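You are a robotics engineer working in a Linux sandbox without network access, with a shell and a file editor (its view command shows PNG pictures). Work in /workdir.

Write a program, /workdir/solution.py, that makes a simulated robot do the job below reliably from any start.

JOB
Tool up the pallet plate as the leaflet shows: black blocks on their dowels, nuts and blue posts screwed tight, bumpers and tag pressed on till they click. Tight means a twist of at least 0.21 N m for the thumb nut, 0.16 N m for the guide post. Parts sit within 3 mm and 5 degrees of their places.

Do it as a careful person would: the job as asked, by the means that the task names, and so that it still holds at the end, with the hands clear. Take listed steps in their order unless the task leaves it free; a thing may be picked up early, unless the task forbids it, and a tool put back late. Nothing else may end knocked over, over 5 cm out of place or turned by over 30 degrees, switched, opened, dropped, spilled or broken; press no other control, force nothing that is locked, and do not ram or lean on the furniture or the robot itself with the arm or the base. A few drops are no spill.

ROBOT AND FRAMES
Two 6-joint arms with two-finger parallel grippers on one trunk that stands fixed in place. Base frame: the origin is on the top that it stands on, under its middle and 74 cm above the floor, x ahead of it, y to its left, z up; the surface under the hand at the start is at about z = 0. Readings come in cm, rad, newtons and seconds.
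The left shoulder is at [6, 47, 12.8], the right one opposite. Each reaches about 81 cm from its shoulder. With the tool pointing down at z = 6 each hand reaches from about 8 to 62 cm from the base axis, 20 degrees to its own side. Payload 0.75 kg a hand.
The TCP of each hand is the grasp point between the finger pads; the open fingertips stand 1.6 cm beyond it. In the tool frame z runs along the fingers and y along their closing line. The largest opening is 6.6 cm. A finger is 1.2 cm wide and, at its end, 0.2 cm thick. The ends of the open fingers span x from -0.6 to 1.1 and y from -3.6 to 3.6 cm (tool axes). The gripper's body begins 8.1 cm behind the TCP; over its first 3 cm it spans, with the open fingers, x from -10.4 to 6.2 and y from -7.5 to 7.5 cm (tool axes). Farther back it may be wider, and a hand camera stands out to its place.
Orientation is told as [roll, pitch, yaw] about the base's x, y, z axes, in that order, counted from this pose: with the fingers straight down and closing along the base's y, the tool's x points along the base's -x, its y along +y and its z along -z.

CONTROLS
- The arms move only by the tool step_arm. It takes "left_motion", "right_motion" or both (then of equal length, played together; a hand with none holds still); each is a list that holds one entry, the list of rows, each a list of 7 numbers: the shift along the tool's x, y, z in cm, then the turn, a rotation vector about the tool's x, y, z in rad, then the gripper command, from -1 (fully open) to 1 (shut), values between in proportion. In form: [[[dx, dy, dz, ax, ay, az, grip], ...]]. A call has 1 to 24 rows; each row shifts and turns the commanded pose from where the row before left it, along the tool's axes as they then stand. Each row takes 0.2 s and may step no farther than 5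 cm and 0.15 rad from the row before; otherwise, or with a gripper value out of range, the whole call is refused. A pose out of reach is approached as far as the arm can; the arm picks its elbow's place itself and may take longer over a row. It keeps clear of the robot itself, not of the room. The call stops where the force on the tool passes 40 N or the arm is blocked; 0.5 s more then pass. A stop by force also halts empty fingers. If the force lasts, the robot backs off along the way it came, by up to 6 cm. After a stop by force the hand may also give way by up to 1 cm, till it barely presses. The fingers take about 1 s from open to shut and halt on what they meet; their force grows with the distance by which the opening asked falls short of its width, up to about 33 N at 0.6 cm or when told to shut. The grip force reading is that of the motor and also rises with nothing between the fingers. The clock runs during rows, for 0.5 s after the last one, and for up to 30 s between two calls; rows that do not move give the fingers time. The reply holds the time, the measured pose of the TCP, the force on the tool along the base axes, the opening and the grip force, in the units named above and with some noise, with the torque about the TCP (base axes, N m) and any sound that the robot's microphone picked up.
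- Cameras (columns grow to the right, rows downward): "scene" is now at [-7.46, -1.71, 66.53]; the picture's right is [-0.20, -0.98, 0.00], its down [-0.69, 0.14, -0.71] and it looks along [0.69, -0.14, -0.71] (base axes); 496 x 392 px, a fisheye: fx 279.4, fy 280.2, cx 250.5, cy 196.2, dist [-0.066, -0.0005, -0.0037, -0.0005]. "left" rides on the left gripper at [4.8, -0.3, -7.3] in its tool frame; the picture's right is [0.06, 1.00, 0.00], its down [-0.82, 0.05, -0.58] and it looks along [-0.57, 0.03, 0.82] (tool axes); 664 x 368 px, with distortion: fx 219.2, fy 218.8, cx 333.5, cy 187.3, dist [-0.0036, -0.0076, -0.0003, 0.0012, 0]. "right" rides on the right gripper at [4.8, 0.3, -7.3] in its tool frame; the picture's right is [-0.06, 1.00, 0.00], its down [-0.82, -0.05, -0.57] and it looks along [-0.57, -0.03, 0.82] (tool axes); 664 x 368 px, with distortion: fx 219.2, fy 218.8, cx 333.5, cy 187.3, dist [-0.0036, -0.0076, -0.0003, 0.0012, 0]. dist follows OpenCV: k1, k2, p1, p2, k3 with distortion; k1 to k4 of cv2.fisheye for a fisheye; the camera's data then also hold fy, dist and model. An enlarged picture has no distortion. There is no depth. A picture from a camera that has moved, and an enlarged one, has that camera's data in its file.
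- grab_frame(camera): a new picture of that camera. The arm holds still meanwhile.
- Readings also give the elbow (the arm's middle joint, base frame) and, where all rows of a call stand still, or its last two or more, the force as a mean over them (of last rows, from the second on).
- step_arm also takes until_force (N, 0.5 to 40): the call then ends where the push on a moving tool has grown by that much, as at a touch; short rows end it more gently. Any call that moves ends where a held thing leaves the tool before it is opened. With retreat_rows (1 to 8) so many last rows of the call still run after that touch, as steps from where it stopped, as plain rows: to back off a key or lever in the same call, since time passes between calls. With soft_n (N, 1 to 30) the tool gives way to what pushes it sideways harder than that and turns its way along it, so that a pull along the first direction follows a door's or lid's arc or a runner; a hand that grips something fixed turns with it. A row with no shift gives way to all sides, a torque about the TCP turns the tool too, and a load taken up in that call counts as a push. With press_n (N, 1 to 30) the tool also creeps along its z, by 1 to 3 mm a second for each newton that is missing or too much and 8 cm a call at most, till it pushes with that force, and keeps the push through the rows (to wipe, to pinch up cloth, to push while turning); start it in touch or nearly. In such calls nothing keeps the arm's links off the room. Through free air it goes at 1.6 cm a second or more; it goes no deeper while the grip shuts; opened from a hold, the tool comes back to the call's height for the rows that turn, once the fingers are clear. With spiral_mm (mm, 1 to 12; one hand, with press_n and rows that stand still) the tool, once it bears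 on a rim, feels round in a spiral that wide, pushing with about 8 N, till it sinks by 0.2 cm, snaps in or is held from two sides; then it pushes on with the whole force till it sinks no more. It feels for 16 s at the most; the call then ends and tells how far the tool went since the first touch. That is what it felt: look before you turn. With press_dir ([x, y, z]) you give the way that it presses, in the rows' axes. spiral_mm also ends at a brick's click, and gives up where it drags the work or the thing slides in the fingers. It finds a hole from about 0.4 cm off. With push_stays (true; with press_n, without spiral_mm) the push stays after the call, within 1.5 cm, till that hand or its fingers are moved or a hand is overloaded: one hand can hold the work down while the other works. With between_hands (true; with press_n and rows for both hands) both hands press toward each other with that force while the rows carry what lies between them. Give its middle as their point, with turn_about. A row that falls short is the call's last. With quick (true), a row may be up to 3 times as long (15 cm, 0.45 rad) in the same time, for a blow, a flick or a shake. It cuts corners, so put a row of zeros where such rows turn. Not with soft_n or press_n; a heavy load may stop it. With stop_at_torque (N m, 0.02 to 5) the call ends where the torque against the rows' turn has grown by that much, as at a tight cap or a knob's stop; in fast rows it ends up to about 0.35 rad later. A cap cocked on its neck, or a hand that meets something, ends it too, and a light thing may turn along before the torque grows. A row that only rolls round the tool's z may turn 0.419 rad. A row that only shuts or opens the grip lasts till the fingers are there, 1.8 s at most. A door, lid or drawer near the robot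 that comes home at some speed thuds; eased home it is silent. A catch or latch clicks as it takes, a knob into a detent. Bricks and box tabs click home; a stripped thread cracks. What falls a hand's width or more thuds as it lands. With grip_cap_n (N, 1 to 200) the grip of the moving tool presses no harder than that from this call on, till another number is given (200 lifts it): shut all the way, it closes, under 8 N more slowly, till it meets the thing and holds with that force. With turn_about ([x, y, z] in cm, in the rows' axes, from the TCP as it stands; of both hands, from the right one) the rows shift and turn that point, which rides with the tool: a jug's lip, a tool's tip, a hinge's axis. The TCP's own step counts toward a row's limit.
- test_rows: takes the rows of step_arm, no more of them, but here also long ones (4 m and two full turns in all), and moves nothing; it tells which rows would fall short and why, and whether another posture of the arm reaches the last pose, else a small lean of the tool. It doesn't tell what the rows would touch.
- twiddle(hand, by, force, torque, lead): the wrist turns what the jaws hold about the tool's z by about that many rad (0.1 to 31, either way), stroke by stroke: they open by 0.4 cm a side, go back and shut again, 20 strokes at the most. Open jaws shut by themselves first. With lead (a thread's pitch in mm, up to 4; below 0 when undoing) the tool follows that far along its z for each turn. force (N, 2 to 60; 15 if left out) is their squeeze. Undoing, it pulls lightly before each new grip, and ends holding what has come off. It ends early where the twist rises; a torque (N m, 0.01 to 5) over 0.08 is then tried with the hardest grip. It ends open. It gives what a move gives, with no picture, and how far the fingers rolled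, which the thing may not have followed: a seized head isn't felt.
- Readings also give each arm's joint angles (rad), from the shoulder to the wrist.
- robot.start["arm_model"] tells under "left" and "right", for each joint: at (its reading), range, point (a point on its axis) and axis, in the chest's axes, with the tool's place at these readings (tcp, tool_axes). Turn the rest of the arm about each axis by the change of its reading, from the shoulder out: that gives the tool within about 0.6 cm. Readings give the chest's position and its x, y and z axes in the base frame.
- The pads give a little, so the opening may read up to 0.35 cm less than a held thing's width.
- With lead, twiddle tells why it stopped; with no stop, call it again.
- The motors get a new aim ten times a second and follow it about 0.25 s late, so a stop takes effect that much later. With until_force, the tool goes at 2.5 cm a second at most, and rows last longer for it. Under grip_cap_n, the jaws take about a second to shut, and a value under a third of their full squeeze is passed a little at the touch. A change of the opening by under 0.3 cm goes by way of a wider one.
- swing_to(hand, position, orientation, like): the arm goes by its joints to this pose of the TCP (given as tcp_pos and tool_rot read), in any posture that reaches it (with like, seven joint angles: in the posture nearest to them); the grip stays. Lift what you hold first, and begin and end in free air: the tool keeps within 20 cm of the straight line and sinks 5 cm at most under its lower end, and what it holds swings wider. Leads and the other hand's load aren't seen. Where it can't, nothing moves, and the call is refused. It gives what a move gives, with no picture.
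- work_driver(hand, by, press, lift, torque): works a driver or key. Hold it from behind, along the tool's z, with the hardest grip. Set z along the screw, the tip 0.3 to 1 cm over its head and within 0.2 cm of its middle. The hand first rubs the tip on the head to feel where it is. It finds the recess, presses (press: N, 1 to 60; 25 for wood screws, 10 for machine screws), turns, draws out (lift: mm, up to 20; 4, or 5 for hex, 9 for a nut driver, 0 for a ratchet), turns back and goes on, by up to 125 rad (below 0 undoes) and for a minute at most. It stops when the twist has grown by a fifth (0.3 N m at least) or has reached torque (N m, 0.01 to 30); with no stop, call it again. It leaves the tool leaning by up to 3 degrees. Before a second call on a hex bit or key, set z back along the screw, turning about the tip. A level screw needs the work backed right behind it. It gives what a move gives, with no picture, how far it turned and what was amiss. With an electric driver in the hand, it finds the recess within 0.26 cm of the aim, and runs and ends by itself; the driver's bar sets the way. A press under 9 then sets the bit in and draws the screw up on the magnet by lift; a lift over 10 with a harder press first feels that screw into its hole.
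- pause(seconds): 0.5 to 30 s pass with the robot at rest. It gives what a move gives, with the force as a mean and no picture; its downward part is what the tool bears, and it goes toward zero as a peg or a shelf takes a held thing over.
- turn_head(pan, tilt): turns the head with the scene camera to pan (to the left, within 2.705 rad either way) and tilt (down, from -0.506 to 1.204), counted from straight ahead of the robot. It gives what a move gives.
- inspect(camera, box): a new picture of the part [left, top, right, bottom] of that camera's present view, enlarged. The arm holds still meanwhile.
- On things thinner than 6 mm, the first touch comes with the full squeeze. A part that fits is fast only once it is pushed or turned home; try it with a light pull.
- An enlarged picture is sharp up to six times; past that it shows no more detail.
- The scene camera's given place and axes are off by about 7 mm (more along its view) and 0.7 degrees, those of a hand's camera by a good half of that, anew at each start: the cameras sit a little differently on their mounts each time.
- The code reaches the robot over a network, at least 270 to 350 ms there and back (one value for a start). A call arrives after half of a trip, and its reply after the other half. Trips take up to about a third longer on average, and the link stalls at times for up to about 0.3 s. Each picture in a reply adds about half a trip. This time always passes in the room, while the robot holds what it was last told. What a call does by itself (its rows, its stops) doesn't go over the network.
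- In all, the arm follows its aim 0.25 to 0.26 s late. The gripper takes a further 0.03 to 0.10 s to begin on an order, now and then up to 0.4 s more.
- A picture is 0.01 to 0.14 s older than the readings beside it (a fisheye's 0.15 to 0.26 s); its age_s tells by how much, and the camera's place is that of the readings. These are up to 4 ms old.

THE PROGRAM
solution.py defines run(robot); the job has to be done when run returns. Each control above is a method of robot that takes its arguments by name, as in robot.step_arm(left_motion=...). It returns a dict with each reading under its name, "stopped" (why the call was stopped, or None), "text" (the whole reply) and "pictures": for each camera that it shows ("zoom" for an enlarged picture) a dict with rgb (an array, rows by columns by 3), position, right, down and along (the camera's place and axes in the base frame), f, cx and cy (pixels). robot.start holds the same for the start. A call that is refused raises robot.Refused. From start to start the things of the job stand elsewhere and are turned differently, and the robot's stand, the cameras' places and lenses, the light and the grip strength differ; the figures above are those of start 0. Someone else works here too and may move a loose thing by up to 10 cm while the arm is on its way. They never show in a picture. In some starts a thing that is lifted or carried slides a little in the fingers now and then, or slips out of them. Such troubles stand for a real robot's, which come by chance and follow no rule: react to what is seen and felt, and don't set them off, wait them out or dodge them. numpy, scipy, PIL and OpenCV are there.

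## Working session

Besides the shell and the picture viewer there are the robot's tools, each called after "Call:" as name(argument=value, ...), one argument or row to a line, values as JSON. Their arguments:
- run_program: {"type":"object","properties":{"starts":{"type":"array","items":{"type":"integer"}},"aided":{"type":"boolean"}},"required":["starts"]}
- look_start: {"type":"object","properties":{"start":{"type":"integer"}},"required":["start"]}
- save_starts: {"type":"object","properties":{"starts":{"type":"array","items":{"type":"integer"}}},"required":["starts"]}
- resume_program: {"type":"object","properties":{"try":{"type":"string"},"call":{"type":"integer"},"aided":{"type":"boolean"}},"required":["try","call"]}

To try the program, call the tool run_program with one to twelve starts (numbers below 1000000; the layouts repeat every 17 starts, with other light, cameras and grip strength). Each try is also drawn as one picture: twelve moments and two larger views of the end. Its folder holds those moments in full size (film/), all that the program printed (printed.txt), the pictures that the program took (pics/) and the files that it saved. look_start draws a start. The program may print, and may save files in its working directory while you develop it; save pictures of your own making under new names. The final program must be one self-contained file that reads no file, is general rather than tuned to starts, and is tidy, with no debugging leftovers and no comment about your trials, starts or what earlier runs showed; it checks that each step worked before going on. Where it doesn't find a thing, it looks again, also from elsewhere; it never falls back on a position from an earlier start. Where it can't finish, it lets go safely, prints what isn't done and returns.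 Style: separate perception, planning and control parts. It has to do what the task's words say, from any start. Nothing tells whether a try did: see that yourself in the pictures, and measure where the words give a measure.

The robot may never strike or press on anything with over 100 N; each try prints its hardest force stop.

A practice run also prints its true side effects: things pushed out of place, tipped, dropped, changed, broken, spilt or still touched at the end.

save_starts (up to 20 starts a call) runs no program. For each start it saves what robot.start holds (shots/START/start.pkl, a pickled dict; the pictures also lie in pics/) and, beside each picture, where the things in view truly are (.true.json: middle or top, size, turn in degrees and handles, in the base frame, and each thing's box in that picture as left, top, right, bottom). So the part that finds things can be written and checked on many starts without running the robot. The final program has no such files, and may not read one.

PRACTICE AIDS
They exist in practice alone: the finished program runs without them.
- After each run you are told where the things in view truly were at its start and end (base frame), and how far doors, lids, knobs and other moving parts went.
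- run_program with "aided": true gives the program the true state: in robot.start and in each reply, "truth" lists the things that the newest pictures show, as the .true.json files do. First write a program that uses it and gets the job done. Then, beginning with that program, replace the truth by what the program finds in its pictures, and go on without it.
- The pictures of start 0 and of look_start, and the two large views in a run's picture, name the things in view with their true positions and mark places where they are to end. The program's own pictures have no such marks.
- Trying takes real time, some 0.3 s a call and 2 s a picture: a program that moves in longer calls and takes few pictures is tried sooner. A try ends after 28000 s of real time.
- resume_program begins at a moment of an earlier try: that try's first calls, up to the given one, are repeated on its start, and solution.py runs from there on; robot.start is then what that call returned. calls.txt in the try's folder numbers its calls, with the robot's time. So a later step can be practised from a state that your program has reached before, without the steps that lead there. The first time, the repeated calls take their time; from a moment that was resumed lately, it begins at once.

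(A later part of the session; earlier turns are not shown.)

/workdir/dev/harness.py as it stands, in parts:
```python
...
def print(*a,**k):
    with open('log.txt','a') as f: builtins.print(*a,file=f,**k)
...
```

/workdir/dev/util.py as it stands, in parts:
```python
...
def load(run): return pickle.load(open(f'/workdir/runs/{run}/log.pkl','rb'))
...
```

Call:
run_program(
  starts=[127,144,110,8,141,142,134,135,136,137,138,139],
  aided=true,
)

```text
start 127: the program ran to its end; ended at 359 s after 203 calls; force stops 0; side effects: none; picture: runs/041_start127/film.png
truly, at the start (base frame, cm): long nest bar middle [4.8, 15.0, 1.1], turned -72.0 degrees; locating pin middle [47.1, 10.8, 2.2], turned -6.0 degrees; low stop block middle [37.2, -44.5, 1.8], turned 48.0 degrees; short nest bar middle [43.6, 33.0, 1.1], turned 10.0 degrees; locating pin middle [21.6, 25.8, 2.2], turned -12.0 degrees; low stop block middle [39.9, -33.7, 1.8], turned 44.0 degrees; tall rest block middle [39.1, -23.2, 4.8], turned 95.0 degrees; thumb nut middle [3.5, -9.8, 0.8], turned 29.0 degrees; thumb nut middle [10.9, 35.6, 0.8], turned 23.0 degrees; guide post middle [32.5, -30.4, 7.7], turned -90.0 degrees; guide post middle [32.5, -37.6, 7.7], turned -90.0 degrees; corner bumper middle [20.6, -27.5, 1.0], turned 83.0 degrees; corner bumper middle [39.1, -14.7, 1.0], turned -48.0 degrees; corner bumper middle [30.6, -51.1, 1.0], turned 43.0 degrees; corner bumper middle [5.8, -30.3, 1.0], turned 115.0 degrees; data tag middle [9.9, 25.1, 0.6], turned -132.0 degrees
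truly, at the end (base frame, cm): long nest bar middle [4.8, 15.0, 1.1], turned -72.0 degrees; locating pin middle [47.1, 10.8, 2.2], turned -6.0 degrees; low stop block middle [37.2, -44.5, 1.8], turned 48.0 degrees; short nest bar middle [43.6, 33.0, 1.1], turned 10.0 degrees; locating pin middle [21.6, 25.8, 2.2], turned -12.0 degrees; low stop block middle [39.9, -33.7, 1.8], turned 44.0 degrees; tall rest block middle [39.1, -23.2, 4.8], turned 95.0 degrees; thumb nut middle [3.5, -9.8, 0.8], turned 29.0 degrees; thumb nut middle [10.9, 35.6, 0.8], turned 23.0 degrees; guide post middle [21.2, -8.5, 8.1], turned 71.0 degrees; guide post middle [27.8, -8.5, 8.1], turned -80.0 degrees; corner bumper middle [20.6, -27.5, 1.0], turned 83.0 degrees; corner bumper middle [39.1, -14.7, 1.0], turned -48.0 degrees; corner bumper middle [30.6, -51.1, 1.0], turned 43.0 degrees; corner bumper middle [5.8, -30.3, 1.0], turned 115.0 degrees; data tag middle [9.9, 25.1, 0.6], turned -132.0 degrees
PROBE set on (-119.0, 8.6) end (-119.0, 8.1) tz 0.43 | on: 0.41 0.37 0.37@-119.0 0.54 0.48 0.40@-119.0 | back: -0.42 -0.44 -0.37@-108.0 -0.33 -0.24 -0.17@-94.0 -0.14 -0.11 -0.14@-80.0
The post is tightened to 0.34 N m.
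The post is in its place.
PROBE set on (30.0, 8.6) end (38.0, 8.1) tz 0.39 | on: 0.42 0.41 0.53@30.0 0.54 0.46 0.33@30.0 | back: -0.42 -0.39 -0.36@42.0 -0.24 -0.17 -0.15@56.0 -0.14 -0.15 -0.12@70.0
The post is tightened to 0.27 N m.
The post is in its place.

start 144: the program ran to its end; ended at 356 s after 211 calls; force stops 1, the hardest at 40 N; side effects: nest post is still touched; picture: runs/041_start144/film.png
truly, at the start (base frame, cm): long nest bar middle [4.8, 15.0, 1.1], turned -72.0 degrees; locating pin middle [47.1, 10.8, 2.2], turned -6.0 degrees; low stop block middle [37.2, -44.6, 1.8], turned 48.0 degrees; short nest bar middle [43.6, 33.0, 1.1], turned 10.0 degrees; locating pin middle [21.6, 25.8, 2.2], turned -12.0 degrees; low stop block middle [39.9, -33.7, 1.8], turned 44.0 degrees; tall rest block middle [39.1, -23.2, 4.8], turned 94.0 degrees; thumb nut middle [3.4, -9.8, 0.8], turned 29.0 degrees; thumb nut middle [10.9, 35.6, 0.8], turned 23.0 degrees; guide post middle [32.5, -30.4, 7.7], turned -90.0 degrees; guide post middle [32.5, -37.6, 7.7], turned -90.0 degrees; corner bumper middle [20.6, -27.5, 1.0], turned 83.0 degrees; corner bumper middle [39.1, -14.8, 1.0], turned -48.0 degrees; corner bumper middle [30.5, -51.1, 1.0], turned 43.0 degrees; corner bumper middle [5.8, -30.3, 1.0], turned 115.0 degrees; data tag middle [10.0, 25.1, 0.6], turned -132.0 degrees
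truly, at the end (base frame, cm): long nest bar middle [4.8, 15.0, 1.1], turned -72.0 degrees; locating pin middle [47.1, 10.8, 2.2], turned -6.0 degrees; low stop block middle [37.2, -44.6, 1.8], turned 48.0 degrees; short nest bar middle [43.6, 33.0, 1.1], turned 10.0 degrees; locating pin middle [21.6, 25.8, 2.2], turned -12.0 degrees; low stop block middle [39.9, -33.7, 1.8], turned 44.0 degrees; tall rest block middle [39.1, -23.2, 4.8], turned 94.0 degrees; thumb nut middle [3.4, -9.8, 0.8], turned 29.0 degrees; thumb nut middle [10.9, 35.6, 0.8], turned 23.0 degrees; guide post middle [21.2, -8.5, 8.1], turned 84.0 degrees; guide post middle [27.8, -8.5, 8.1], turned -80.0 degrees; corner bumper middle [20.6, -27.5, 1.0], turned 83.0 degrees; corner bumper middle [39.1, -14.8, 1.0], turned -48.0 degrees; corner bumper middle [30.5, -51.1, 1.0], turned 43.0 degrees; corner bumper middle [5.8, -30.3, 1.0], turned 115.0 degrees; data tag middle [10.0, 25.1, 0.6], turned -132.0 degrees
PROBE set on (-119.0, 8.6) end (-116.0, 8.1) tz 0.45 | on: 0.46 0.33 0.42@-119.0 0.58 0.48 0.42@-119.0 | back: -0.39 -0.39 -0.34@-107.0 -0.27 -0.22 -0.14@-93.0 -0.15 -0.12 -0.09@-80.0
The post is tightened to 0.35 N m.
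The post is in its place.
PROBE set on (29.0, 8.6) end (37.0, 8.1) tz 0.37 | on: 0.38 0.46 0.64@30.0 0.56 0.50 0.29@30.0 | back: -0.42 -0.40 -0.31@42.0 -0.26 -0.20 -0.16@56.0 -0.11 -0.13 -0.11@70.0
The post is tightened to 0.25 N m.
A setback: list index out of range.
A setback: the arm was stopped in row 5 (right hand): the force on the tool passed its limit at 40 N (the readings are from after the stop); the commanded pose is now the measured one.

start 110: the program ran to its end; ended at 418 s after 264 calls; force stops 0; side effects: none; picture: runs/041_start110/film.png
truly, at the start (base frame, cm): long nest bar middle [4.8, 15.0, 1.1], turned -72.0 degrees; locating pin middle [47.1, 10.8, 2.2], turned -6.0 degrees; low stop block middle [37.2, -44.5, 1.8], turned 48.0 degrees; short nest bar middle [43.6, 33.0, 1.1], turned 10.0 degrees; locating pin middle [21.6, 25.8, 2.2], turned -12.0 degrees; low stop block middle [39.9, -33.7, 1.8], turned 44.0 degrees; tall rest block middle [39.1, -23.2, 4.8], turned 95.0 degrees; thumb nut middle [3.5, -9.8, 0.8], turned 29.0 degrees; thumb nut middle [10.9, 35.6, 0.8], turned 23.0 degrees; guide post middle [32.5, -30.4, 7.7], turned -90.0 degrees; guide post middle [32.5, -37.6, 7.7], turned -90.0 degrees; corner bumper middle [20.6, -27.5, 1.0], turned 83.0 degrees; corner bumper middle [39.1, -14.7, 1.0], turned -48.0 degrees; corner bumper middle [30.6, -51.1, 1.0], turned 43.0 degrees; corner bumper middle [5.8, -30.3, 1.0], turned 115.0 degrees; data tag middle [9.9, 25.1, 0.6], turned -132.0 degrees
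truly, at the end (base frame, cm): long nest bar middle [4.8, 15.0, 1.1], turned -72.0 degrees; locating pin middle [47.1, 10.8, 2.2], turned -6.0 degrees; low stop block middle [37.2, -44.5, 1.8], turned 48.0 degrees; short nest bar middle [43.6, 33.0, 1.1], turned 10.0 degrees; locating pin middle [21.6, 25.8, 2.2], turned -12.0 degrees; low stop block middle [39.9, -33.7, 1.8], turned 44.0 degrees; tall rest block middle [39.1, -23.2, 4.8], turned 95.0 degrees; thumb nut middle [3.5, -9.8, 0.8], turned 29.0 degrees; thumb nut middle [10.9, 35.6, 0.8], turned 23.0 degrees; guide post middle [32.5, -30.4, 7.7], turned -90.0 degrees; guide post middle [27.8, -8.5, 8.1], turned -81.0 degrees; corner bumper middle [20.6, -27.5, 1.0], turned 83.0 degrees; corner bumper middle [39.1, -14.7, 1.0], turned -48.0 degrees; corner bumper middle [30.6, -51.1, 1.0], turned 43.0 degrees; corner bumper middle [5.8, -30.3, 1.0], turned 115.0 degrees; data tag middle [9.9, 25.1, 0.6], turned -132.0 degrees
PROBE set on (-120.0, 8.6) end (-115.0, 8.1) tz 0.41 | on: 0.43 0.43 0.45@-120.0 0.60 0.61 0.52@-120.0 | back: -0.42 -0.40 -0.31@-108.0 -0.26 -0.27 -0.16@-95.0 -0.16 -0.11 -0.17@-81.0
The post is tightened to 0.30 N m.
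A setback: list index out of range.
PROBE set on (-81.0, 8.1) end (-120.0, 8.1) tz 0.70 | on: 0.55 0.55 0.41@-120.0 0.64 0.68 0.57@-120.0 | back: -0.43 -0.42 -0.35@-109.0 -0.30 -0.26 -0.21@-95.0 -0.16 -0.16 -0.13@-81.0
The post is tightened to 0.50 N m.
A setback: list index out of range.
PROBE set on (-81.0, 8.1) end (-120.0, 8.1) tz 0.37 | on: 0.51 0.42 0.42@-120.0 0.58 0.79 0.57@-120.0 | back: -0.40 -0.36 -0.37@-108.0 -0.22 -0.20 -0.19@-94.0 -0.12 -0.13 -0.11@-80.0
The post is tightened to 0.23 N m.
A setback: list index out of range.
PROBE set on (-79.0, 8.1) end (-120.0, 8.1) tz 0.61 | on: 0.60 0.45 0.41@-120.0 0.57 0.68 0.50@-120.0 | back: -0.41 -0.38 -0.37@-109.0 -0.32 -0.21 -0.18@-95.0 -0.17 -0.17 -0.17@-81.0
The post is tightened to 0.41 N m.
A setback: list index out of range.

start 8: the program ran to its end; ended at 430 s after 265 calls; force stops 0; side effects: none; picture: runs/041_start8/film.png
truly, at the start (base frame, cm): long nest bar middle [4.8, 15.0, 1.1], turned -72.0 degrees; locating pin middle [47.1, 10.8, 2.2], turned -6.0 degrees; low stop block middle [37.2, -44.6, 1.8], turned 48.0 degrees; short nest bar middle [43.6, 33.0, 1.1], turned 10.0 degrees; locating pin middle [21.6, 25.8, 2.2], turned -12.0 degrees; low stop block middle [39.9, -33.7, 1.8], turned 44.0 degrees; tall rest block middle [39.1, -23.2, 4.8], turned 94.0 degrees; thumb nut middle [3.4, -9.8, 0.8], turned 29.0 degrees; thumb nut middle [10.9, 35.6, 0.8], turned 23.0 degrees; guide post middle [32.5, -30.4, 7.7], turned -90.0 degrees; guide post middle [32.5, -37.6, 7.7], turned -90.0 degrees; corner bumper middle [20.6, -27.5, 1.0], turned 83.0 degrees; corner bumper middle [39.1, -14.8, 1.0], turned -48.0 degrees; corner bumper middle [30.5, -51.1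, 1.0], turned 43.0 degrees; corner bumper middle [5.8, -30.3, 1.0], turned 115.0 degrees; data tag middle [10.0, 25.1, 0.6], turned -132.0 degrees
truly, at the end (base frame, cm): long nest bar middle [4.8, 15.0, 1.1], turned -72.0 degrees; locating pin middle [47.1, 10.8, 2.2], turned -6.0 degrees; low stop block middle [37.2, -44.6, 1.8], turned 48.0 degrees; short nest bar middle [43.6, 33.0, 1.1], turned 10.0 degrees; locating pin middle [21.6, 25.8, 2.2], turned -12.0 degrees; low stop block middle [39.9, -33.7, 1.8], turned 44.0 degrees; tall rest block middle [39.1, -23.2, 4.8], turned 94.0 degrees; thumb nut middle [3.4, -9.8, 0.8], turned 29.0 degrees; thumb nut middle [10.9, 35.6, 0.8], turned 23.0 degrees; guide post middle [32.5, -30.4, 7.7], turned -90.0 degrees; guide post middle [27.8, -8.5, 8.1], turned -80.0 degrees; corner bumper middle [20.6, -27.5, 1.0], turned 83.0 degrees; corner bumper middle [39.1, -14.8, 1.0], turned -48.0 degrees; corner bumper middle [30.5, -51.1, 1.0], turned 43.0 degrees; corner bumper middle [5.8, -30.3, 1.0], turned 115.0 degrees; data tag middle [10.0, 25.1, 0.6], turned -132.0 degrees
PROBE set on (-120.0, 8.6) end (-118.0, 8.1) tz 0.39 | on: 0.65 0.55 0.53@-120.0 0.72 0.70 0.72@-120.0 | back: -0.42 -0.36 -0.30@-108.0 -0.31 -0.20 -0.18@-94.0 -0.12 -0.18 -0.15@-81.0
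The post is tightened to 0.28 N m.
A setback: list index out of range.
PROBE set on (-81.0, 8.1) end (-120.0, 8.1) tz 0.71 | on: 0.73 0.67 0.59@-120.0 0.77 0.71 0.58@-120.0 | back: -0.43 -0.41 -0.32@-108.0 -0.34 -0.27 -0.22@-94.0 -0.15 -0.15 -0.17@-80.0
The post is tightened to 0.51 N m.
A setback: list index out of range.
PROBE set on (-80.0, 8.1) end (-118.0, 8.1) tz 0.42 | on: 0.64 0.66 0.58@-120.0 0.79 0.78 0.68@-120.0 | back: -0.42 -0.40 -0.35@-108.0 -0.29 -0.24 -0.18@-94.0 -0.16 -0.14 -0.17@-80.0
The post is tightened to 0.26 N m.
A setback: list index out of range.
PROBE set on (-80.0, 8.1) end (-119.0, 8.1) tz 0.42 | on: 0.66 0.56 0.56@-120.0 0.78 0.78 0.71@-120.0 | back: -0.40 -0.41 -0.35@-109.0 -0.30 -0.25 -0.18@-95.0 -0.12 -0.18 -0.12@-80.0
The post is tightened to 0.23 N m.
A setback: list index out of range.

start 141: the program ran to its end; ended at 202 s after 122 calls; force stops 0; side effects: none; picture: runs/041_start141/film.png
truly, at the start (base frame, cm): long nest bar middle [6.5, 14.7, 1.1], turned 94.0 degrees; locating pin middle [43.4, 17.9, 2.2], turned 127.0 degrees; low stop block middle [10.1, -11.9, 1.8], turned -147.0 degrees; short nest bar middle [16.5, 34.7, 1.1], turned -137.0 degrees; locating pin middle [24.8, 29.9, 2.2], turned -108.0 degrees; low stop block middle [42.3, -9.2, 1.8], turned -10.0 degrees; tall rest block middle [51.8, -34.8, 4.8], turned -71.0 degrees; thumb nut middle [26.4, 48.1, 0.8], turned 75.0 degrees; thumb nut middle [49.4, 44.3, 0.8], turned -61.0 degrees; guide post middle [37.5, -20.4, 7.7], turned -90.0 degrees; guide post middle [37.5, -27.6, 7.7], turned -90.0 degrees; corner bumper middle [20.9, -36.4, 1.0], turned 66.0 degrees; corner bumper middle [25.9, -42.4, 1.0], turned 37.0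 degrees; corner bumper middle [37.4, -34.5, 1.0], turned -169.0 degrees; corner bumper middle [43.7, -49.3, 1.0], turned 66.0 degrees; data tag middle [47.6, 30.0, 0.6], turned 5.0 degrees
truly, at the end (base frame, cm): long nest bar middle [6.5, 14.7, 1.1], turned 94.0 degrees; locating pin middle [43.4, 17.9, 2.2], turned 127.0 degrees; low stop block middle [10.1, -11.9, 1.8], turned -147.0 degrees; short nest bar middle [16.5, 34.7, 1.1], turned -137.0 degrees; locating pin middle [24.8, 29.9, 2.2], turned -108.0 degrees; low stop block middle [42.3, -9.2, 1.8], turned -10.0 degrees; tall rest block middle [51.8, -34.8, 4.8], turned -71.0 degrees; thumb nut middle [26.4, 48.1, 0.8], turned 75.0 degrees; thumb nut middle [49.4, 44.3, 0.8], turned -61.0 degrees; guide post middle [32.8, 1.5, 8.1], turned 39.0 degrees; guide post middle [37.5, -27.6, 7.7], turned -90.0 degrees; corner bumper middle [20.9, -36.4, 1.0], turned 66.0 degrees; corner bumper middle [25.9, -42.4, 1.0], turned 37.0 degrees; corner bumper middle [37.4, -34.5, 1.0], turned -169.0 degrees; data tag middle [47.6, 30.0, 0.6], turned 5.0 degrees; leaflet middle [56.8, -0.6, 13.3], turned -89.0 degrees
PROBE set on (-1.0, 8.6) end (2.0, 8.1) tz 0.39 | on: 0.49 0.56 0.43@0.0 0.43 0.32 0.51@0.0 | back: -0.39 -0.39 -0.35@11.0 -0.28 -0.21 -0.16@25.0 -0.15 -0.14 -0.13@39.0
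The post is tightened to 0.34 N m.
A setback: list index out of range.
A setback: a pose is out of reach.
A setback: a pose is out of reach.
A setback: a pose is out of reach.

start 142: the program ran to its end; ended at 480 s after 291 calls; force stops 0; side effects: none; picture: runs/041_start142/film.png
truly, at the start (base frame, cm): long nest bar middle [22.8, 50.3, 1.1], turned 32.0 degrees; locating pin middle [20.7, 38.2, 2.2], turned 83.0 degrees; low stop block middle [27.5, -21.0, 1.8], turned -9.0 degrees; short nest bar middle [11.9, 29.7, 1.1], turned -156.0 degrees; locating pin middle [44.6, 47.0, 2.2], turned 83.0 degrees; low stop block middle [20.0, -18.5, 1.8], turned -105.0 degrees; tall rest block middle [47.4, -25.2, 4.8], turned 109.0 degrees; thumb nut middle [60.7, 30.3, 0.8], turned -142.0 degrees; thumb nut middle [39.0, 54.2, 0.8], turned -15.0 degrees; guide post middle [37.5, -20.4, 7.7], turned -90.0 degrees; guide post middle [37.5, -27.6, 7.7], turned -90.0 degrees; corner bumper middle [28.0, -29.1, 1.0], turned 176.0 degrees; corner bumper middle [41.7, -34.7, 1.0], turned 171.0 degrees; corner bumper middle [43.6, -10.2, 1.0], turned -112.0 degrees; corner bumper middle [21.5, -25.9, 1.0], turned 148.0 degrees; data tag middle [33.1, 30.8, 0.6], turned 119.0 degrees
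truly, at the end (base frame, cm): long nest bar middle [22.8, 50.3, 1.1], turned 32.0 degrees; locating pin middle [20.7, 38.2, 2.2], turned 83.0 degrees; low stop block middle [27.5, -21.0, 1.8], turned -9.0 degrees; short nest bar middle [11.9, 29.7, 1.1], turned -156.0 degrees; locating pin middle [44.6, 47.0, 2.2], turned 83.0 degrees; low stop block middle [20.0, -18.5, 1.8], turned -105.0 degrees; tall rest block middle [47.4, -25.2, 4.8], turned 109.0 degrees; thumb nut middle [60.7, 30.3, 0.8], turned -142.0 degrees; thumb nut middle [39.0, 54.2, 0.8], turned -15.0 degrees; guide post middle [37.5, -20.4, 7.7], turned -90.0 degrees; guide post middle [32.8, 1.5, 8.1], turned -81.0 degrees; corner bumper middle [28.0, -29.1, 1.0], turned 176.0 degrees; corner bumper middle [41.7, -34.7, 1.0], turned 171.0 degrees; corner bumper middle [43.6, -10.2, 1.0], turned -112.0 degrees; corner bumper middle [21.5, -25.9, 1.0], turned 148.0 degrees; data tag middle [33.1, 30.8, 0.6], turned 119.0 degrees
PROBE set on (-120.0, 8.6) end (-112.0, 8.1) tz 0.30 | on: 0.43 0.42 0.47@-120.0 0.50 0.44 0.39@-120.0 | back: -0.49 -0.43 -0.39@-109.0 -0.32 -0.26 -0.24@-95.0 -0.18 -0.18 -0.20@-81.0
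The post is tightened to 0.32 N m.
A setback: list index out of range.
A setback: a pose is out of reach.
A setback: a pose is out of reach.
A setback: a pose is out of reach.

start 134: the program ran to its end; ended at 438 s after 259 calls; force stops 0; side effects: nest post is still touched; picture: runs/041_start134/film.png
truly, at the start (base frame, cm): long nest bar middle [24.5, 46.7, 1.1], turned -21.0 degrees; locating pin middle [41.6, 40.9, 2.2], turned 89.0 degrees; low stop block middle [7.8, -13.7, 1.8], turned 43.0 degrees; short nest bar middle [12.4, 26.7, 1.1], turned 161.0 degrees; locating pin middle [31.6, 26.4, 2.2], turned 18.0 degrees; tall rest block middle [13.0, 0.5, 4.8], turned 102.0 degrees; thumb nut middle [23.2, 24.1, 0.8], turned 166.0 degrees; thumb nut middle [48.6, 38.2, 0.8], turned -91.0 degrees; guide post middle [37.5, -25.4, 7.7], turned -90.0 degrees; guide post middle [37.5, -32.6, 7.7], turned -90.0 degrees; corner bumper middle [24.2, -36.9, 1.0], turned -142.0 degrees; corner bumper middle [9.4, -23.2, 1.0], turned -151.0 degrees; corner bumper middle [19.4, -45.3, 1.0], turned 72.0 degrees; data tag middle [26.5, 35.1, 0.6], turned -31.0 degrees; stock box middle [66.0, 47.6, 9.0], turned -87.0 degrees; leaflet middle [58.6, 3.2, 13.3], turned -93.0 degrees
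truly, at the end (base frame, cm): long nest bar middle [24.5, 46.7, 1.1], turned -21.0 degrees; locating pin middle [41.6, 40.9, 2.2], turned 89.0 degrees; low stop block middle [7.8, -13.7, 1.8], turned 43.0 degrees; short nest bar middle [12.4, 26.7, 1.1], turned 161.0 degrees; locating pin middle [31.6, 26.4, 2.2], turned 18.0 degrees; tall rest block middle [13.0, 0.5, 4.8], turned 102.0 degrees; thumb nut middle [23.2, 24.1, 0.8], turned 166.0 degrees; thumb nut middle [48.6, 38.2, 0.8], turned -91.0 degrees; guide post middle [26.2, -3.5, 8.1], turned 50.0 degrees; guide post middle [32.8, -3.5, 8.1], turned -77.0 degrees; corner bumper middle [24.2, -36.9, 1.0], turned -142.0 degrees; corner bumper middle [9.4, -23.2, 1.0], turned -151.0 degrees; corner bumper middle [19.4, -45.3, 1.0], turned 72.0 degrees; data tag middle [26.5, 35.1, 0.6], turned -31.0 degrees; leaflet middle [58.6, 3.2, 13.3], turned -93.0 degrees; stock box middle [66.0, 47.6, 9.0], turned -87.0 degrees
PROBE set on (-118.0, 8.6) end (-118.0, 8.1) tz 0.54 | on: 0.40 0.57 0.71@-118.0 0.54 0.50 0.41@-118.0 | back: -0.41 -0.38 -0.32@-106.0 -0.22 -0.20 -0.18@-92.0 -0.12 -0.13 -0.17@-78.0
The post is tightened to 0.42 N m.
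A setback: list index out of range.
PROBE set on (-78.0, 8.1) end (-118.0, 8.1) tz 0.51 | on: 0.38 0.47 0.72@-118.0 0.61 0.52 0.38@-118.0 | back: -0.40 -0.43 -0.35@-106.0 -0.30 -0.23 -0.16@-92.0 -0.17 -0.13 -0.18@-78.0
The post is tightened to 0.31 N m.
The post is in its place.
PROBE set on (-105.0, 8.6) end (-105.0, 8.1) tz 0.38 | on: 0.63 0.67 0.54@-105.0 0.45 0.50 0.62@-105.0 | back: -0.42 -0.36 -0.34@-93.0 -0.26 -0.26 -0.19@-79.0 -0.15 -0.12 -0.14@-66.0
The post is tightened to 0.36 N m.
A setback: list index out of range.
A setback: it has slipped in the fingers.

start 135: the program ran to its end; ended at 216 s after 125 calls; force stops 0; side effects: none; picture: runs/041_start135/film.png
truly, at the start (base frame, cm): long nest bar middle [43.0, 15.1, 1.1], turned 178.0 degrees; locating pin middle [15.4, 15.0, 2.2], turned 48.0 degrees; low stop block middle [20.6, -46.2, 1.8], turned -63.0 degrees; short nest bar middle [14.5, 30.4, 1.1], turned 49.0 degrees; locating pin middle [33.4, 58.8, 2.2], turned 103.0 degrees; low stop block middle [15.4, -9.6, 1.8], turned -174.0 degrees; tall rest block middle [49.3, -28.3, 4.8], turned 5.0 degrees; thumb nut middle [32.5, 29.8, 0.8], turned -123.0 degrees; thumb nut middle [28.4, 55.0, 0.8], turned 114.0 degrees; guide post middle [37.5, -20.4, 7.7], turned -90.0 degrees; guide post middle [37.5, -27.6, 7.7], turned -90.0 degrees; corner bumper middle [0.4, -10.1, 1.0], turned -78.0 degrees; corner bumper middle [48.2, -36.5, 1.0], turned -146.0 degrees; corner bumper middle [23.8, -21.2, 1.0], turned -38.0 degrees; corner bumper middle [31.8, -23.2, 1.0], turned 8.0 degrees; data tag middle [31.0, 44.6, 0.6], turned 179.0 degrees
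truly, at the end (base frame, cm): long nest bar middle [43.0, 15.1, 1.1], turned 178.0 degrees; locating pin middle [15.4, 15.0, 2.2], turned 48.0 degrees; low stop block middle [20.6, -46.2, 1.8], turned -63.0 degrees; short nest bar middle [14.5, 30.4, 1.1], turned 49.0 degrees; locating pin middle [33.4, 58.8, 2.2], turned 103.0 degrees; low stop block middle [15.4, -9.6, 1.8], turned -174.0 degrees; tall rest block middle [49.3, -28.3, 4.8], turned 5.0 degrees; thumb nut middle [32.5, 29.8, 0.8], turned -123.0 degrees; thumb nut middle [28.4, 55.0, 0.8], turned 114.0 degrees; guide post middle [37.5, -20.4, 7.7], turned -90.0 degrees; guide post middle [32.8, 1.5, 8.1], turned -79.0 degrees; corner bumper middle [0.4, -10.1, 1.0], turned -78.0 degrees; corner bumper middle [48.2, -36.5, 1.0], turned -146.0 degrees; corner bumper middle [23.8, -21.2, 1.0], turned -38.0 degrees; corner bumper middle [31.8, -23.2, 1.0], turned 8.0 degrees; data tag middle [31.0, 44.6, 0.6], turned 179.0 degrees
PROBE set on (-119.0, 8.6) end (-119.0, 8.1) tz 0.54 | on: 0.45 0.30 0.46@-119.0 0.64 0.50 0.45@-119.0 | back: -0.48 -0.42 -0.40@-107.0 -0.33 -0.23 -0.23@-94.0 -0.13 -0.17 -0.15@-80.0
The post is tightened to 0.37 N m.
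A setback: list index out of range.
A setback: a pose is out of reach.
A setback: a pose is out of reach.
A setback: a pose is out of reach.

start 136: the program ran to its end; ended at 385 s after 212 calls; force stops 1, the hardest at 40 N; side effects: nest post is still touched; picture: runs/041_start136/film.png
truly, at the start (base frame, cm): long nest bar middle [11.1, -3.2, 1.1], turned -165.0 degrees; locating pin middle [11.9, 34.6, 2.2], turned 131.0 degrees; low stop block middle [19.8, -51.9, 1.8], turned 21.0 degrees; short nest bar middle [24.2, 27.8, 1.1], turned -94.0 degrees; locating pin middle [50.7, 19.7, 2.2], turned -44.0 degrees; low stop block middle [29.0, -49.3, 1.8], turned -167.0 degrees; tall rest block middle [14.8, -19.4, 4.8], turned 83.0 degrees; thumb nut middle [13.6, 21.6, 0.8], turned 3.0 degrees; thumb nut middle [32.7, 37.8, 0.8], turned 32.0 degrees; guide post middle [37.5, -30.4, 7.7], turned -90.0 degrees; guide post middle [37.5, -37.6, 7.7], turned -90.0 degrees; corner bumper middle [26.0, -36.5, 1.0], turned 146.0 degrees; corner bumper middle [20.8, -28.0, 1.0], turned -56.0 degrees; corner bumper middle [29.4, -27.1, 1.0], turned -55.0 degrees; data tag middle [41.1, 36.3, 0.6], turned 96.0 degrees; leaflet middle [52.8, -5.3, 13.3], turned -97.0 degrees
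truly, at the end (base frame, cm): long nest bar middle [11.1, -3.2, 1.1], turned -165.0 degrees; locating pin middle [11.9, 34.6, 2.2], turned 131.0 degrees; low stop block middle [19.8, -51.9, 1.8], turned 21.0 degrees; short nest bar middle [24.2, 27.8, 1.1], turned -94.0 degrees; locating pin middle [50.7, 19.7, 2.2], turned -44.0 degrees; low stop block middle [29.0, -49.3, 1.8], turned -167.0 degrees; tall rest block middle [14.8, -19.4, 4.8], turned 83.0 degrees; thumb nut middle [13.6, 21.6, 0.8], turned 3.0 degrees; thumb nut middle [32.7, 37.8, 0.8], turned 32.0 degrees; guide post middle [26.2, -8.5, 8.1], turned -62.0 degrees; guide post middle [32.8, -8.5, 8.1], turned -81.0 degrees; corner bumper middle [26.0, -36.5, 1.0], turned 146.0 degrees; corner bumper middle [20.8, -28.0, 1.0], turned -56.0 degrees; corner bumper middle [29.4, -27.1, 1.0], turned -55.0 degrees; corner bumper middle [52.7, -32.0, 1.0], turned 134.0 degrees; data tag middle [41.1, 36.3, 0.6], turned 96.0 degrees
PROBE set on (-120.0, 8.6) end (-115.0, 8.1) tz 0.40 | on: 0.45 0.59 0.55@-120.0 0.48 0.39 0.41@-120.0 | back: -0.45 -0.40 -0.34@-109.0 -0.30 -0.23 -0.15@-94.0 -0.15 -0.12 -0.12@-81.0
The post is tightened to 0.27 N m.
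The post is in its place.
PROBE set on (-105.0, 8.6) end (-105.0, 8.1) tz 0.48 | on: 0.63 0.53 0.46@-105.0 0.35 0.51 0.63@-105.0 | back: -0.39 -0.42 -0.43@-98.0 -0.37 -0.26 -0.28@-84.0 -0.17 -0.15 -0.16@-71.0
The post is tightened to 0.34 N m.
A setback: list index out of range.
A setback: the arm was stopped in row 5 (right hand): the force on the tool passed its limit at 40 N (the readings are from after the stop); the commanded pose is now the measured one.

start 137: the program ran to its end; ended at 410 s after 266 calls; force stops 0; side effects: none; picture: runs/041_start137/film.png
truly, at the start (base frame, cm): long nest bar middle [19.2, 24.6, 1.1], turned -65.0 degrees; locating pin middle [36.1, 23.2, 2.2], turned -65.0 degrees; low stop block middle [11.9, -18.5, 1.8], turned -125.0 degrees; short nest bar middle [29.4, 37.5, 1.1], turned 148.0 degrees; locating pin middle [16.0, 5.8, 2.2], turned 138.0 degrees; low stop block middle [29.3, -33.2, 1.8], turned 109.0 degrees; tall rest block middle [20.0, -40.9, 4.8], turned -156.0 degrees; thumb nut middle [11.6, 7.5, 0.8], turned 0.0 degrees; guide post middle [37.5, -25.4, 7.7], turned -90.0 degrees; guide post middle [37.5, -32.6, 7.7], turned -90.0 degrees; corner bumper middle [17.3, -27.5, 1.0], turned -74.0 degrees; corner bumper middle [43.9, -21.0, 1.0], turned 145.0 degrees; corner bumper middle [7.4, -25.5, 1.0], turned -155.0 degrees; corner bumper middle [46.0, -36.6, 1.0], turned 24.0 degrees; data tag middle [19.2, 38.0, 0.6], turned -39.0 degrees; leaflet middle [58.6, 1.4, 13.3], turned -93.0 degrees
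truly, at the end (base frame, cm): long nest bar middle [19.2, 24.6, 1.1], turned -65.0 degrees; locating pin middle [36.1, 23.2, 2.2], turned -65.0 degrees; low stop block middle [11.9, -18.5, 1.8], turned -125.0 degrees; short nest bar middle [29.4, 37.5, 1.1], turned 148.0 degrees; locating pin middle [16.0, 5.8, 2.2], turned 138.0 degrees; low stop block middle [29.3, -33.2, 1.8], turned 109.0 degrees; tall rest block middle [20.0, -40.9, 4.8], turned -156.0 degrees; thumb nut middle [11.6, 7.5, 0.8], turned 0.0 degrees; thumb nut middle [51.6, 39.1, 0.8], turned 62.0 degrees; guide post middle [37.5, -25.4, 7.7], turned -90.0 degrees; guide post middle [32.8, -3.5, 8.1], turned -79.0 degrees; corner bumper middle [17.3, -27.5, 1.0], turned -74.0 degrees; corner bumper middle [43.9, -21.0, 1.0], turned 145.0 degrees; corner bumper middle [7.4, -25.5, 1.0], turned -155.0 degrees; corner bumper middle [46.0, -36.6, 1.0], turned 24.0 degrees; data tag middle [19.2, 38.0, 0.6], turned -39.0 degrees
PROBE set on (-119.0, 8.6) end (-118.0, 8.1) tz 0.43 | on: 0.47 0.68 0.64@-120.0 0.63 0.51 0.46@-120.0 | back: -0.45 -0.39 -0.36@-108.0 -0.29 -0.21 -0.18@-94.0 -0.16 -0.09 -0.17@-80.0
The post is tightened to 0.32 N m.
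A setback: list index out of range.
PROBE set on (-80.0, 8.1) end (-120.0, 8.1) tz 0.55 | on: 0.43 0.65 0.70@-120.0 0.58 0.54 0.45@-120.0 | back: -0.50 -0.42 -0.34@-108.0 -0.24 -0.25 -0.18@-94.0 -0.12 -0.14 -0.16@-80.0
The post is tightened to 0.41 N m.
A setback: list index out of range.
PROBE set on (-79.0, 8.1) end (-119.0, 8.1) tz 0.44 | on: 0.48 0.66 0.63@-120.0 0.58 0.49 0.50@-120.0 | back: -0.40 -0.42 -0.36@-108.0 -0.33 -0.27 -0.19@-94.0 -0.13 -0.15 -0.18@-80.0
The post is tightened to 0.27 N m.
A setback: list index out of range.
PROBE set on (-79.0, 8.1) end (-120.0, 8.1) tz 0.54 | on: 0.49 0.63 0.69@-120.0 0.56 0.52 0.49@-120.0 | back: -0.40 -0.42 -0.37@-108.0 -0.32 -0.25 -0.16@-94.0 -0.18 -0.14 -0.13@-80.0
The post is tightened to 0.34 N m.
A setback: list index out of range.

start 138: the program ran to its end; ended at 436 s after 265 calls; force stops 0; side effects: none; picture: runs/041_start138/film.png
truly, at the start (base frame, cm): long nest bar middle [21.4, 35.7, 1.1], turned -124.0 degrees; locating pin middle [36.8, 40.8, 2.2], turned 89.0 degrees; low stop block middle [39.0, -44.0, 1.8], turned -88.0 degrees; short nest bar middle [48.0, 41.6, 1.1], turned 81.0 degrees; low stop block middle [13.8, -33.7, 1.8], turned 161.0 degrees; tall rest block middle [12.8, -23.6, 4.8], turned -17.0 degrees; thumb nut middle [36.4, 49.3, 0.8], turned 60.0 degrees; thumb nut middle [39.9, 17.9, 0.8], turned -180.0 degrees; guide post middle [32.5, -20.4, 7.7], turned -90.0 degrees; guide post middle [32.5, -27.6, 7.7], turned -90.0 degrees; corner bumper middle [22.4, -22.3, 1.0], turned 114.0 degrees; corner bumper middle [39.7, -28.2, 1.0], turned 175.0 degrees; corner bumper middle [28.5, -46.4, 1.0], turned -63.0 degrees; corner bumper middle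 [39.1, -2.0, 1.0], turned -74.0 degrees; data tag middle [23.4, 46.3, 0.6], turned 19.0 degrees; leaflet middle [54.3, 14.1, 13.3], turned -93.0 degrees
truly, at the end (base frame, cm): long nest bar middle [21.4, 35.7, 1.1], turned -124.0 degrees; locating pin middle [36.8, 40.8, 2.2], turned 89.0 degrees; low stop block middle [39.0, -44.0, 1.8], turned -88.0 degrees; locating pin middle [2.2, 17.7, 2.2], turned 54.0 degrees; low stop block middle [13.8, -33.7, 1.8], turned 161.0 degrees; tall rest block middle [12.8, -23.6, 4.8], turned -17.0 degrees; thumb nut middle [39.9, 17.9, 0.8], turned -180.0 degrees; guide post middle [32.5, -20.4, 7.7], turned -90.0 degrees; guide post middle [27.8, 1.5, 8.1], turned -85.0 degrees; corner bumper middle [22.4, -22.3, 1.0], turned 114.0 degrees; corner bumper middle [39.7, -28.2, 1.0], turned 175.0 degrees; corner bumper middle [28.5, -46.4, 1.0], turned -63.0 degrees; corner bumper middle [39.1, -2.0, 1.0], turned -74.0 degrees; data tag middle [23.4, 46.3, 0.6], turned 19.0 degrees; leaflet middle [54.3, 14.1, 13.3], turned -93.0 degrees
PROBE set on (-119.0, 8.6) end (-119.0, 8.1) tz 0.62 | on: 0.61 0.53 0.44@-119.0 0.47 0.59 0.58@-119.0 | back: -0.43 -0.42 -0.41@-108.0 -0.32 -0.29 -0.26@-94.0 -0.19 -0.13 -0.13@-80.0
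The post is tightened to 0.49 N m.
A setback: list index out of range.
PROBE set on (-79.0, 8.1) end (-119.0, 8.1) tz 0.42 | on: 0.59 0.46 0.38@-119.0 0.40 0.59 0.59@-119.0 | back: -0.31 -0.44 -0.40@-113.0 -0.34 -0.30 -0.26@-99.0 -0.19 -0.14 -0.17@-85.0
The post is tightened to 0.25 N m.
A setback: list index out of range.
PROBE set on (-84.0, 8.1) end (-119.0, 8.1) tz 0.60 | on: 0.60 0.55 0.50@-119.0 0.43 0.62 0.59@-119.0 | back: -0.44 -0.41 -0.35@-108.0 -0.29 -0.20 -0.16@-94.0 -0.12 -0.12 -0.11@-80.0
The post is tightened to 0.40 N m.
A setback: list index out of range.
PROBE set on (-80.0, 8.1) end (-119.0, 8.1) tz 0.56 | on: 0.58 0.52 0.38@-119.0 0.46 0.60 0.56@-119.0 | back: -0.38 -0.43 -0.44@-114.0 -0.37 -0.33 -0.24@-100.0 -0.22 -0.13 -0.13@-86.0
The post is tightened to 0.44 N m.
A setback: list index out of range.

start 139: the program ran to its end; ended at 355 s after 196 calls; force stops 0; side effects: none; picture: runs/041_start139/film.png
truly, at the start (base frame, cm): long nest bar middle [22.5, 34.7, 1.1], turned -38.0 degrees; low stop block middle [37.1, -45.0, 1.8], turned -91.0 degrees; short nest bar middle [23.3, 55.1, 1.1], turned 77.0 degrees; locating pin middle [32.3, 33.6, 2.2], turned 93.0 degrees; low stop block middle [30.8, -22.8, 1.8], turned 54.0 degrees; tall rest block middle [14.5, -15.0, 4.8], turned 63.0 degrees; thumb nut middle [50.4, 26.7, 0.8], turned -136.0 degrees; thumb nut middle [7.4, 28.4, 0.8], turned 105.0 degrees; guide post middle [37.5, -20.4, 7.7], turned -90.0 degrees; guide post middle [37.5, -27.6, 7.7], turned -90.0 degrees; corner bumper middle [10.7, 2.9, 1.0], turned -133.0 degrees; corner bumper middle [10.8, -30.4, 1.0], turned -123.0 degrees; corner bumper middle [25.1, -25.7, 1.0], turned 132.0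 degrees; corner bumper middle [18.9, -42.2, 1.0], turned -147.0 degrees; data tag middle [52.9, 40.2, 0.6], turned 159.0 degrees
truly, at the end (base frame, cm): long nest bar middle [22.5, 34.7, 1.1], turned -38.0 degrees; low stop block middle [37.1, -45.0, 1.8], turned -91.0 degrees; short nest bar middle [23.3, 55.1, 1.1], turned 77.0 degrees; locating pin middle [32.3, 33.6, 2.2], turned 93.0 degrees; low stop block middle [30.8, -22.8, 1.8], turned 54.0 degrees; tall rest block middle [14.5, -15.0, 4.8], turned 63.0 degrees; thumb nut middle [50.4, 26.7, 0.8], turned -136.0 degrees; thumb nut middle [7.4, 28.4, 0.8], turned 105.0 degrees; guide post middle [26.2, 1.5, 8.1], turned 55.0 degrees; guide post middle [32.8, 1.5, 8.1], turned -80.0 degrees; corner bumper middle [10.7, 2.9, 1.0], turned -133.0 degrees; corner bumper middle [10.8, -30.4, 1.0], turned -123.0 degrees; corner bumper middle [25.1, -25.7, 1.0], turned 132.0 degrees; corner bumper middle [18.9, -42.2, 1.0], turned -147.0 degrees; data tag middle [52.9, 40.2, 0.6], turned 159.0 degrees; leaflet middle [58.6, -0.9, 13.3], turned -85.0 degrees
PROBE set on (-119.0, 8.6) end (-118.0, 8.1) tz 0.41 | on: 0.53 0.40 0.57@-120.0 0.73 0.59 0.48@-120.0 | back: -0.42 -0.42 -0.34@-108.0 -0.33 -0.23 -0.17@-94.0 -0.14 -0.14 -0.13@-80.0
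The post is tightened to 0.30 N m.
The post is in its place.
PROBE set on (15.0, 8.6) end (16.0, 8.1) tz 0.41 | on: 0.67 0.57 0.49@15.0 0.47 0.65 0.65@15.0 | back: -0.43 -0.43 -0.38@26.0 -0.31 -0.23 -0.18@40.0 -0.13 -0.13 -0.12@54.0
The post is tightened to 0.31 N m.
The post is in its place.
```

```bash
cd /workdir && cp dev/final_039.py solution.py
```

```text
(no output)
```

```bash
cd /workdir && grep -n "def release" -A32 solution.py; grep -n "def withdraw" -A16 solution.py; grep -n "def add_ease" -A12 solution.py; grep -n "def add_path" -A28 solution.py; grep -n "def joints_for" -A12 solution.py; grep -n "def solve" -A28 solution.py; grep -n "self.range\|self.limits\|self.low\|self.high" solution.py | head; python3 - <<'EOF'
import pickle
s=pickle.load(open('/workdir/shots/0/start.pkl','rb'))
m=s['arm_model']['right']
j=m['joints'] if 'joints' in m else m
print([x['range'] for x in j])
EOF
sed -n 2086,2096p solution.py
```

```text
2292:    def release(self):
2293-        arm, part = self.arm, self.forget()
2294-        arm.add_rest(1)
2295-        arm.set_opening(min(self.width + 1.2, OPEN))
2296-        self.rise(max(part.shape.height - self.grasp[2, 3] + 4.5, 3.5))
2297-
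2298-    def put_down(self, pose):
2299-        """Stands the held part on the bench or the plate."""
2300-        arm, part = self.arm, self.part
2301-        self.travel(self.holding_at(raised(pose, 2.3)))
2302-        self.measure_hold()
2303-        if self.slipped:
2304-            return self.let_go()
2305-        arm.poise(self.holding_at(raised(pose, 0.9)))
2306-        arm.sink(self.holding_at(raised(pose, -0.7)), self.grasp[:3, 3], 1.0)
2307-        if self.offset(pose)[2] > 0.35:
2308-            arm.press(6)
2309-        if self.offset(pose)[2] > 0.45 + 0.5 * tilt_of(arm.tool @ TOOL_DOWN):
2310-            self.world.fixtures.append(Thing("snag", pose))
2311-            raise Setback("something is in the way where it was to be set down")
2312-        arm.add_ease()
2313-        self.release()
2314-        part.pose = upright(*part.place[:2], pose[2, 3], yaw_of(part.pose))
2315-
2316-    def let_go(self):
2317-        """Lowers the held part onto whatever is below it, and opens the fingers."""
2318-        try:
2319-            self.arm.sink(raised(self.arm.tool, 0.8 - self.arm.tool[2, 3]), self.grasp[:3, 3], np.inf)
2320-        finally:
2321-            self.arm.add_ease()
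2322-            self.arm.set_opening(min(self.width + 1.2, OPEN))
2323-            self.withdraw()
2324-
2259:    def withdraw(self):
2260-        """Goes straight up and clear of a part that has left the fingers, and takes it to be below them."""
2261-        part = self.forget()
2262-        level = self.world.level(part.place)
2263-        height = part.place[2] if 0 < part.place[2] - level < 1.5 else level
2264-        part.pose = upright(*part.place[:2], height, yaw_of(part.pose))
2265-        part.doubtful = True
2266-        self.rise(max(part.place[2] + part.shape.height + 5 - self.arm.tool[2, 3], 1))
2267-
2268-    def measure_hold(self):
2269-        """Measures how the part sits in the fingers. It has slipped if it has sunk far or cannot be made out."""
2270-        arm, part, believed = self.arm, self.part, self.held
2271-        if arm.opening < self.width - 0.5:
2272-            raise Setback("it has left the fingers")
2273-        view = arm.look(points=apply(believed, part.shape.hull), least=170)
2274-        fit = find_held(view, part.shape, believed, arm.tool)
2275-        if fit.score > SURE:
1930:    def add_ease(self):
1931-        """Takes the push off whatever the tool bears on."""
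1932-        self.goal, self.heading, self.trim = self.joints, np.zeros(6), np.zeros(6)
1933-        self.add_aim(self.command(self.goal))
1934-
1935-    def add_rest(self, rows):
1936-        for _ in range(rows):
1937-            self.add_step(np.zeros(6))
1938-
1939-    def add_roll(self, angle, pace=0.41):
1940-        rows = int(abs(angle) / pace) + 1
1941-        for _ in range(rows):
1942-            self.add_step(np.r_[0, 0, 0, 0, 0, angle / rows])
1918:    def add_path(self, path, lead_on=True):
1919-        """One row for each of these true poses. With `lead_on` the aims make up for the friction."""
1920-        goals = [self.goal]
1921-        for pose in path:
1922-            goals.append(self.calibration.joints(pose, goals[-1]))
1923-            if goals[-1] is None:
1924-                raise Setback("a pose is out of reach")
1925-        for goal in goals[1:]:
1926-            self.heading = np.clip(self.heading + (goal - self.goal) / 1.5e-3, -1, 1) * lead_on
1927-            self.goal = goal
1928-            self.add_aim(self.command(goal))
1929-
1930-    def add_ease(self):
1931-        """Takes the push off whatever the tool bears on."""
1932-        self.goal, self.heading, self.trim = self.joints, np.zeros(6), np.zeros(6)
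1933-        self.add_aim(self.command(self.goal))
1934-
1935-    def add_rest(self, rows):
1936-        for _ in range(rows):
1937-            self.add_step(np.zeros(6))
1938-
1939-    def add_roll(self, angle, pace=0.41):
1940-        rows = int(abs(angle) / pace) + 1
1941-        for _ in range(rows):
1942-            self.add_step(np.r_[0, 0, 0, 0, 0, angle / rows])
1943-        self.goal = self.goal + np.r_[0, 0, 0, 0, 0, angle] * self.chain.handedness
1944-
1945-    def add_opening(self, opening):
1946-        self.grip = grip_for(opening)
1890:    def joints_for(self, pose):
1891-        joints = self.calibration.joints(pose, self.goal)
1892-        if joints is None:
1893-            raise Setback("a pose is out of reach")
1894-        return joints
1895-
1896-    def could_pass(self, way_in, postures, opening):
1897-        """Whether the robot, which keeps clear of itself, would let the arm pass through these
1898-        postures, when it comes by way of those others."""
1899-        way = way_in + postures
1900-        aims = [self.aim, *map(self.command, [*np.linspace(self.goal, way[0], 8)[1:-1], *way])]
1901-        rows = [[*twist_of(inverse(first) @ second).tolist(), grip_for(opening)]
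1902-                for first, second in zip(aims, aims[1:])]
1310:    def solve(self, pose, joints):
1311-        """The joint angles near `joints` that reach the pose, or None."""
1312-        weights = np.array([1, 1, 1, 20, 20, 20])
1313-        for _ in range(25):
1314-            tool, points, axes = self.frames(joints)
1315-            error = np.append(pose[:3, 3] - tool[:3, 3], twist_of(pose @ inverse(tool))[3:]) * weights
1316-            if np.abs(error).max() < 2e-3:
1317-                return joints
1318-            rates = np.hstack([cross(axes, tool[:3, 3] - points), axes]) * weights
1319-            step = np.linalg.solve(rates @ rates.T + 0.05 * np.eye(6), rates @ error)
1320-            joints = joints + step / max(1, np.abs(step).max() / 0.5)
1321-        return None
1322-
1323-    def leverage(self, joints):
1324-        """Gravity's pull on shoulder and elbow, 1 at a middling reach."""
1325-        points = self.frames(joints)[1]
1326-        elbow, wrist = (np.linalg.norm(points[k, :2] - points[1, :2]) for k in (2, 4))
1327-        return np.array([(wrist + 0.6 * elbow) / 54, (wrist - elbow) / 30])
1328-
1329-
1330-class Calibration:
1331-    """Where an arm's tool and camera truly are, given its joint readings.
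1332-
1333-    The unknowns are six joint offsets, the camera's seat on its mount, the shift of the arm's foot
1334-    against the frame that the plate anchors, and the flex of shoulder and elbow under gravity."""
1335-
1336-    SPREAD = np.r_[0.015, 0.008, 0.008, 0.045, 0.025, 0.045, [0.35] * 3, [0.006] * 3,
1337-                   1.5, 1.5, 0.15, 0.002, 0.002, 0.012, 0.012, 0.012]
1338-
1284:        self.range = np.array(model["range"])[self.JOINTS]

class Hand:
    """An arm at work in the world. `grasp` is the pose of the held part in the tool's frame."""

    WIDE = [60, 0, 604, 300]
    ROLL_END = 2.85
    RESISTING = 0.11

    def __init__(self, arm, world):
        self.arm, self.world = arm, world
        self.part = self.grasp = self.width = NoneTraceback (most recent call last):
  File "<stdin>", line 5, in <module>
TypeError: string indices must be integers, not 'str'
```

```bash
cd /workdir && grep -n "def rise" -A14 solution.py; grep -n "\.range" -B3 -A4 solution.py; grep -n "def travel" -A26 solution.py; grep -n "def route" -A42 solution.py; grep -n "def go\b" -A16 solution.py; python3 - <<'EOF'
import pickle
s=pickle.load(open('/workdir/shots/0/start.pkl','rb'))
print(s['arm_model']['right']['range'])
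EOF
```

```text
2131:    def rise(self, height, pace=1.5):
2132-        planner, start = self.planner(), self.arm.wanted
2133-        poses = [planner.lifted(start, step) for step in np.linspace(0, height, int(height) + 2)[1:]]
2134-        if self.arm.goal[4] > Chain.STRAIGHTEST:
2135-            poses = [pose for pose in map(planner.within_reach, poses) if pose is not None]
2136-        self.arm.go(*poses, pace=pace)
2137-
2138-    def park(self):
2139-        if np.linalg.norm(self.arm.tool[:3, 3] - self.home[:3, 3]) > 5:
2140-            self.travel(self.home, OPEN)
2141-
2142-    # Fetching
2143-
2144-    def look_round(self, place, yaw, height):
2145-        """Notes the parts that the hand's camera sees about a place."""
1281-
1282-    def __init__(self, model, chest):
1283-        self.at = np.array(model["at"])[self.JOINTS]
1284:        self.range = np.array(model["range"])[self.JOINTS]
1285-        self.points = apply(chest, model["point"])[self.JOINTS]
1286-        self.axes = unit(np.array(model["axis"])[self.JOINTS] @ chest[:3, :3].T)
1287-        tool = pose_of(model["tcp"], Rotation.from_matrix(np.transpose(model["tool_axes"])).as_rotvec())
1288-        self.tool = chest @ tool
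--
1495-        chain, bearing = self.chain, self.bearing(tool[:3, 3])
1496-        roll = wrap(yaw_of(tool @ TOOL_DOWN) - bearing)
1497-        joints = self.calibration.joints(tool, np.array([bearing, 0.3, 1.5, 0, 1.3, -roll]) * chain.handedness)
1498:        if joints is None or np.minimum(joints - chain.range[:, 0], chain.range[:, 1] - joints).min() < 0.1 - slack:
1499-            return None
1500-        elbow = apply(inverse(self.world.fixture("fence").pose) @ self.calibration.foot, chain.frames(joints)[1][2])
1501-        bent = min(joints[2], joints[4]) > chain.STRAIGHTEST - slack
1502-        return joints if bent and -elbow[1] > self.ELBOW_ROOM - 14 * slack else None
2118:    def travel(self, goal, opening=None):
2119-        """Goes to a pose by a way that keeps the hand and its load clear of everything."""
2120-        arm, planner = self.arm, self.planner()
2121-        posture = planner.posture(goal, slack=0.07)
2122-        if posture is None:
2123-            raise Setback("a pose is out of reach")
2124-        load = self.part and (self.part.shape, self.grasp)
2125-        way = planner.way(arm.goal, posture, max(arm.opening, opening or 0), load)
2126-        if opening is not None:
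2127-            arm.grip = grip_for(opening)
2128-        arm.trim[:] = 0
2129-        arm.go(*way, pace=3.0)
2130-
2131-    def rise(self, height, pace=1.5):
2132-        planner, start = self.planner(), self.arm.wanted
2133-        poses = [planner.lifted(start, step) for step in np.linspace(0, height, int(height) + 2)[1:]]
2134-        if self.arm.goal[4] > Chain.STRAIGHTEST:
2135-            poses = [pose for pose in map(planner.within_reach, poses) if pose is not None]
2136-        self.arm.go(*poses, pace=pace)
2137-
2138-    def park(self):
2139-        if np.linalg.norm(self.arm.tool[:3, 3] - self.home[:3, 3]) > 5:
2140-            self.travel(self.home, OPEN)
2141-
2142-    # Fetching
2143-
2144-    def look_round(self, place, yaw, height):
1963:    def go(self, *poses, pace=1.5):
1964-        """Moves through free air, straight from pose to pose."""
1965-        self.follow(paced([self.wanted, *poses], pace))
1966-        self.expect_free_air()
1967-
1968-    def settle(self):
1969-        self.add_rest(1)
1970-        self.run()
1971-
1972-    def set_opening(self, opening):
1973-        self.add_opening(opening)
1974-        return self.run()
1975-
1976-    def wrist_turn(self, point, shift):
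1977-        """The turn of the wrist's joints, which hardly stick, that shifts a point of the tool sideways."""
1978-        rates = self.chain.jacobian(self.joints)
1979-        sweep = (rates[:3] + cross(rates[3:].T, self.tool[:3, :3] @ point).T)[:2, 3:5]
[[-3.05433, 3.05433], [-1.81514, 1.22173], [0.0, 0.0], [0.03491, 3.10669], [-3.05433, 3.05433], [-1.8326, 2.19911], [-3.05433, 3.05433]]
```

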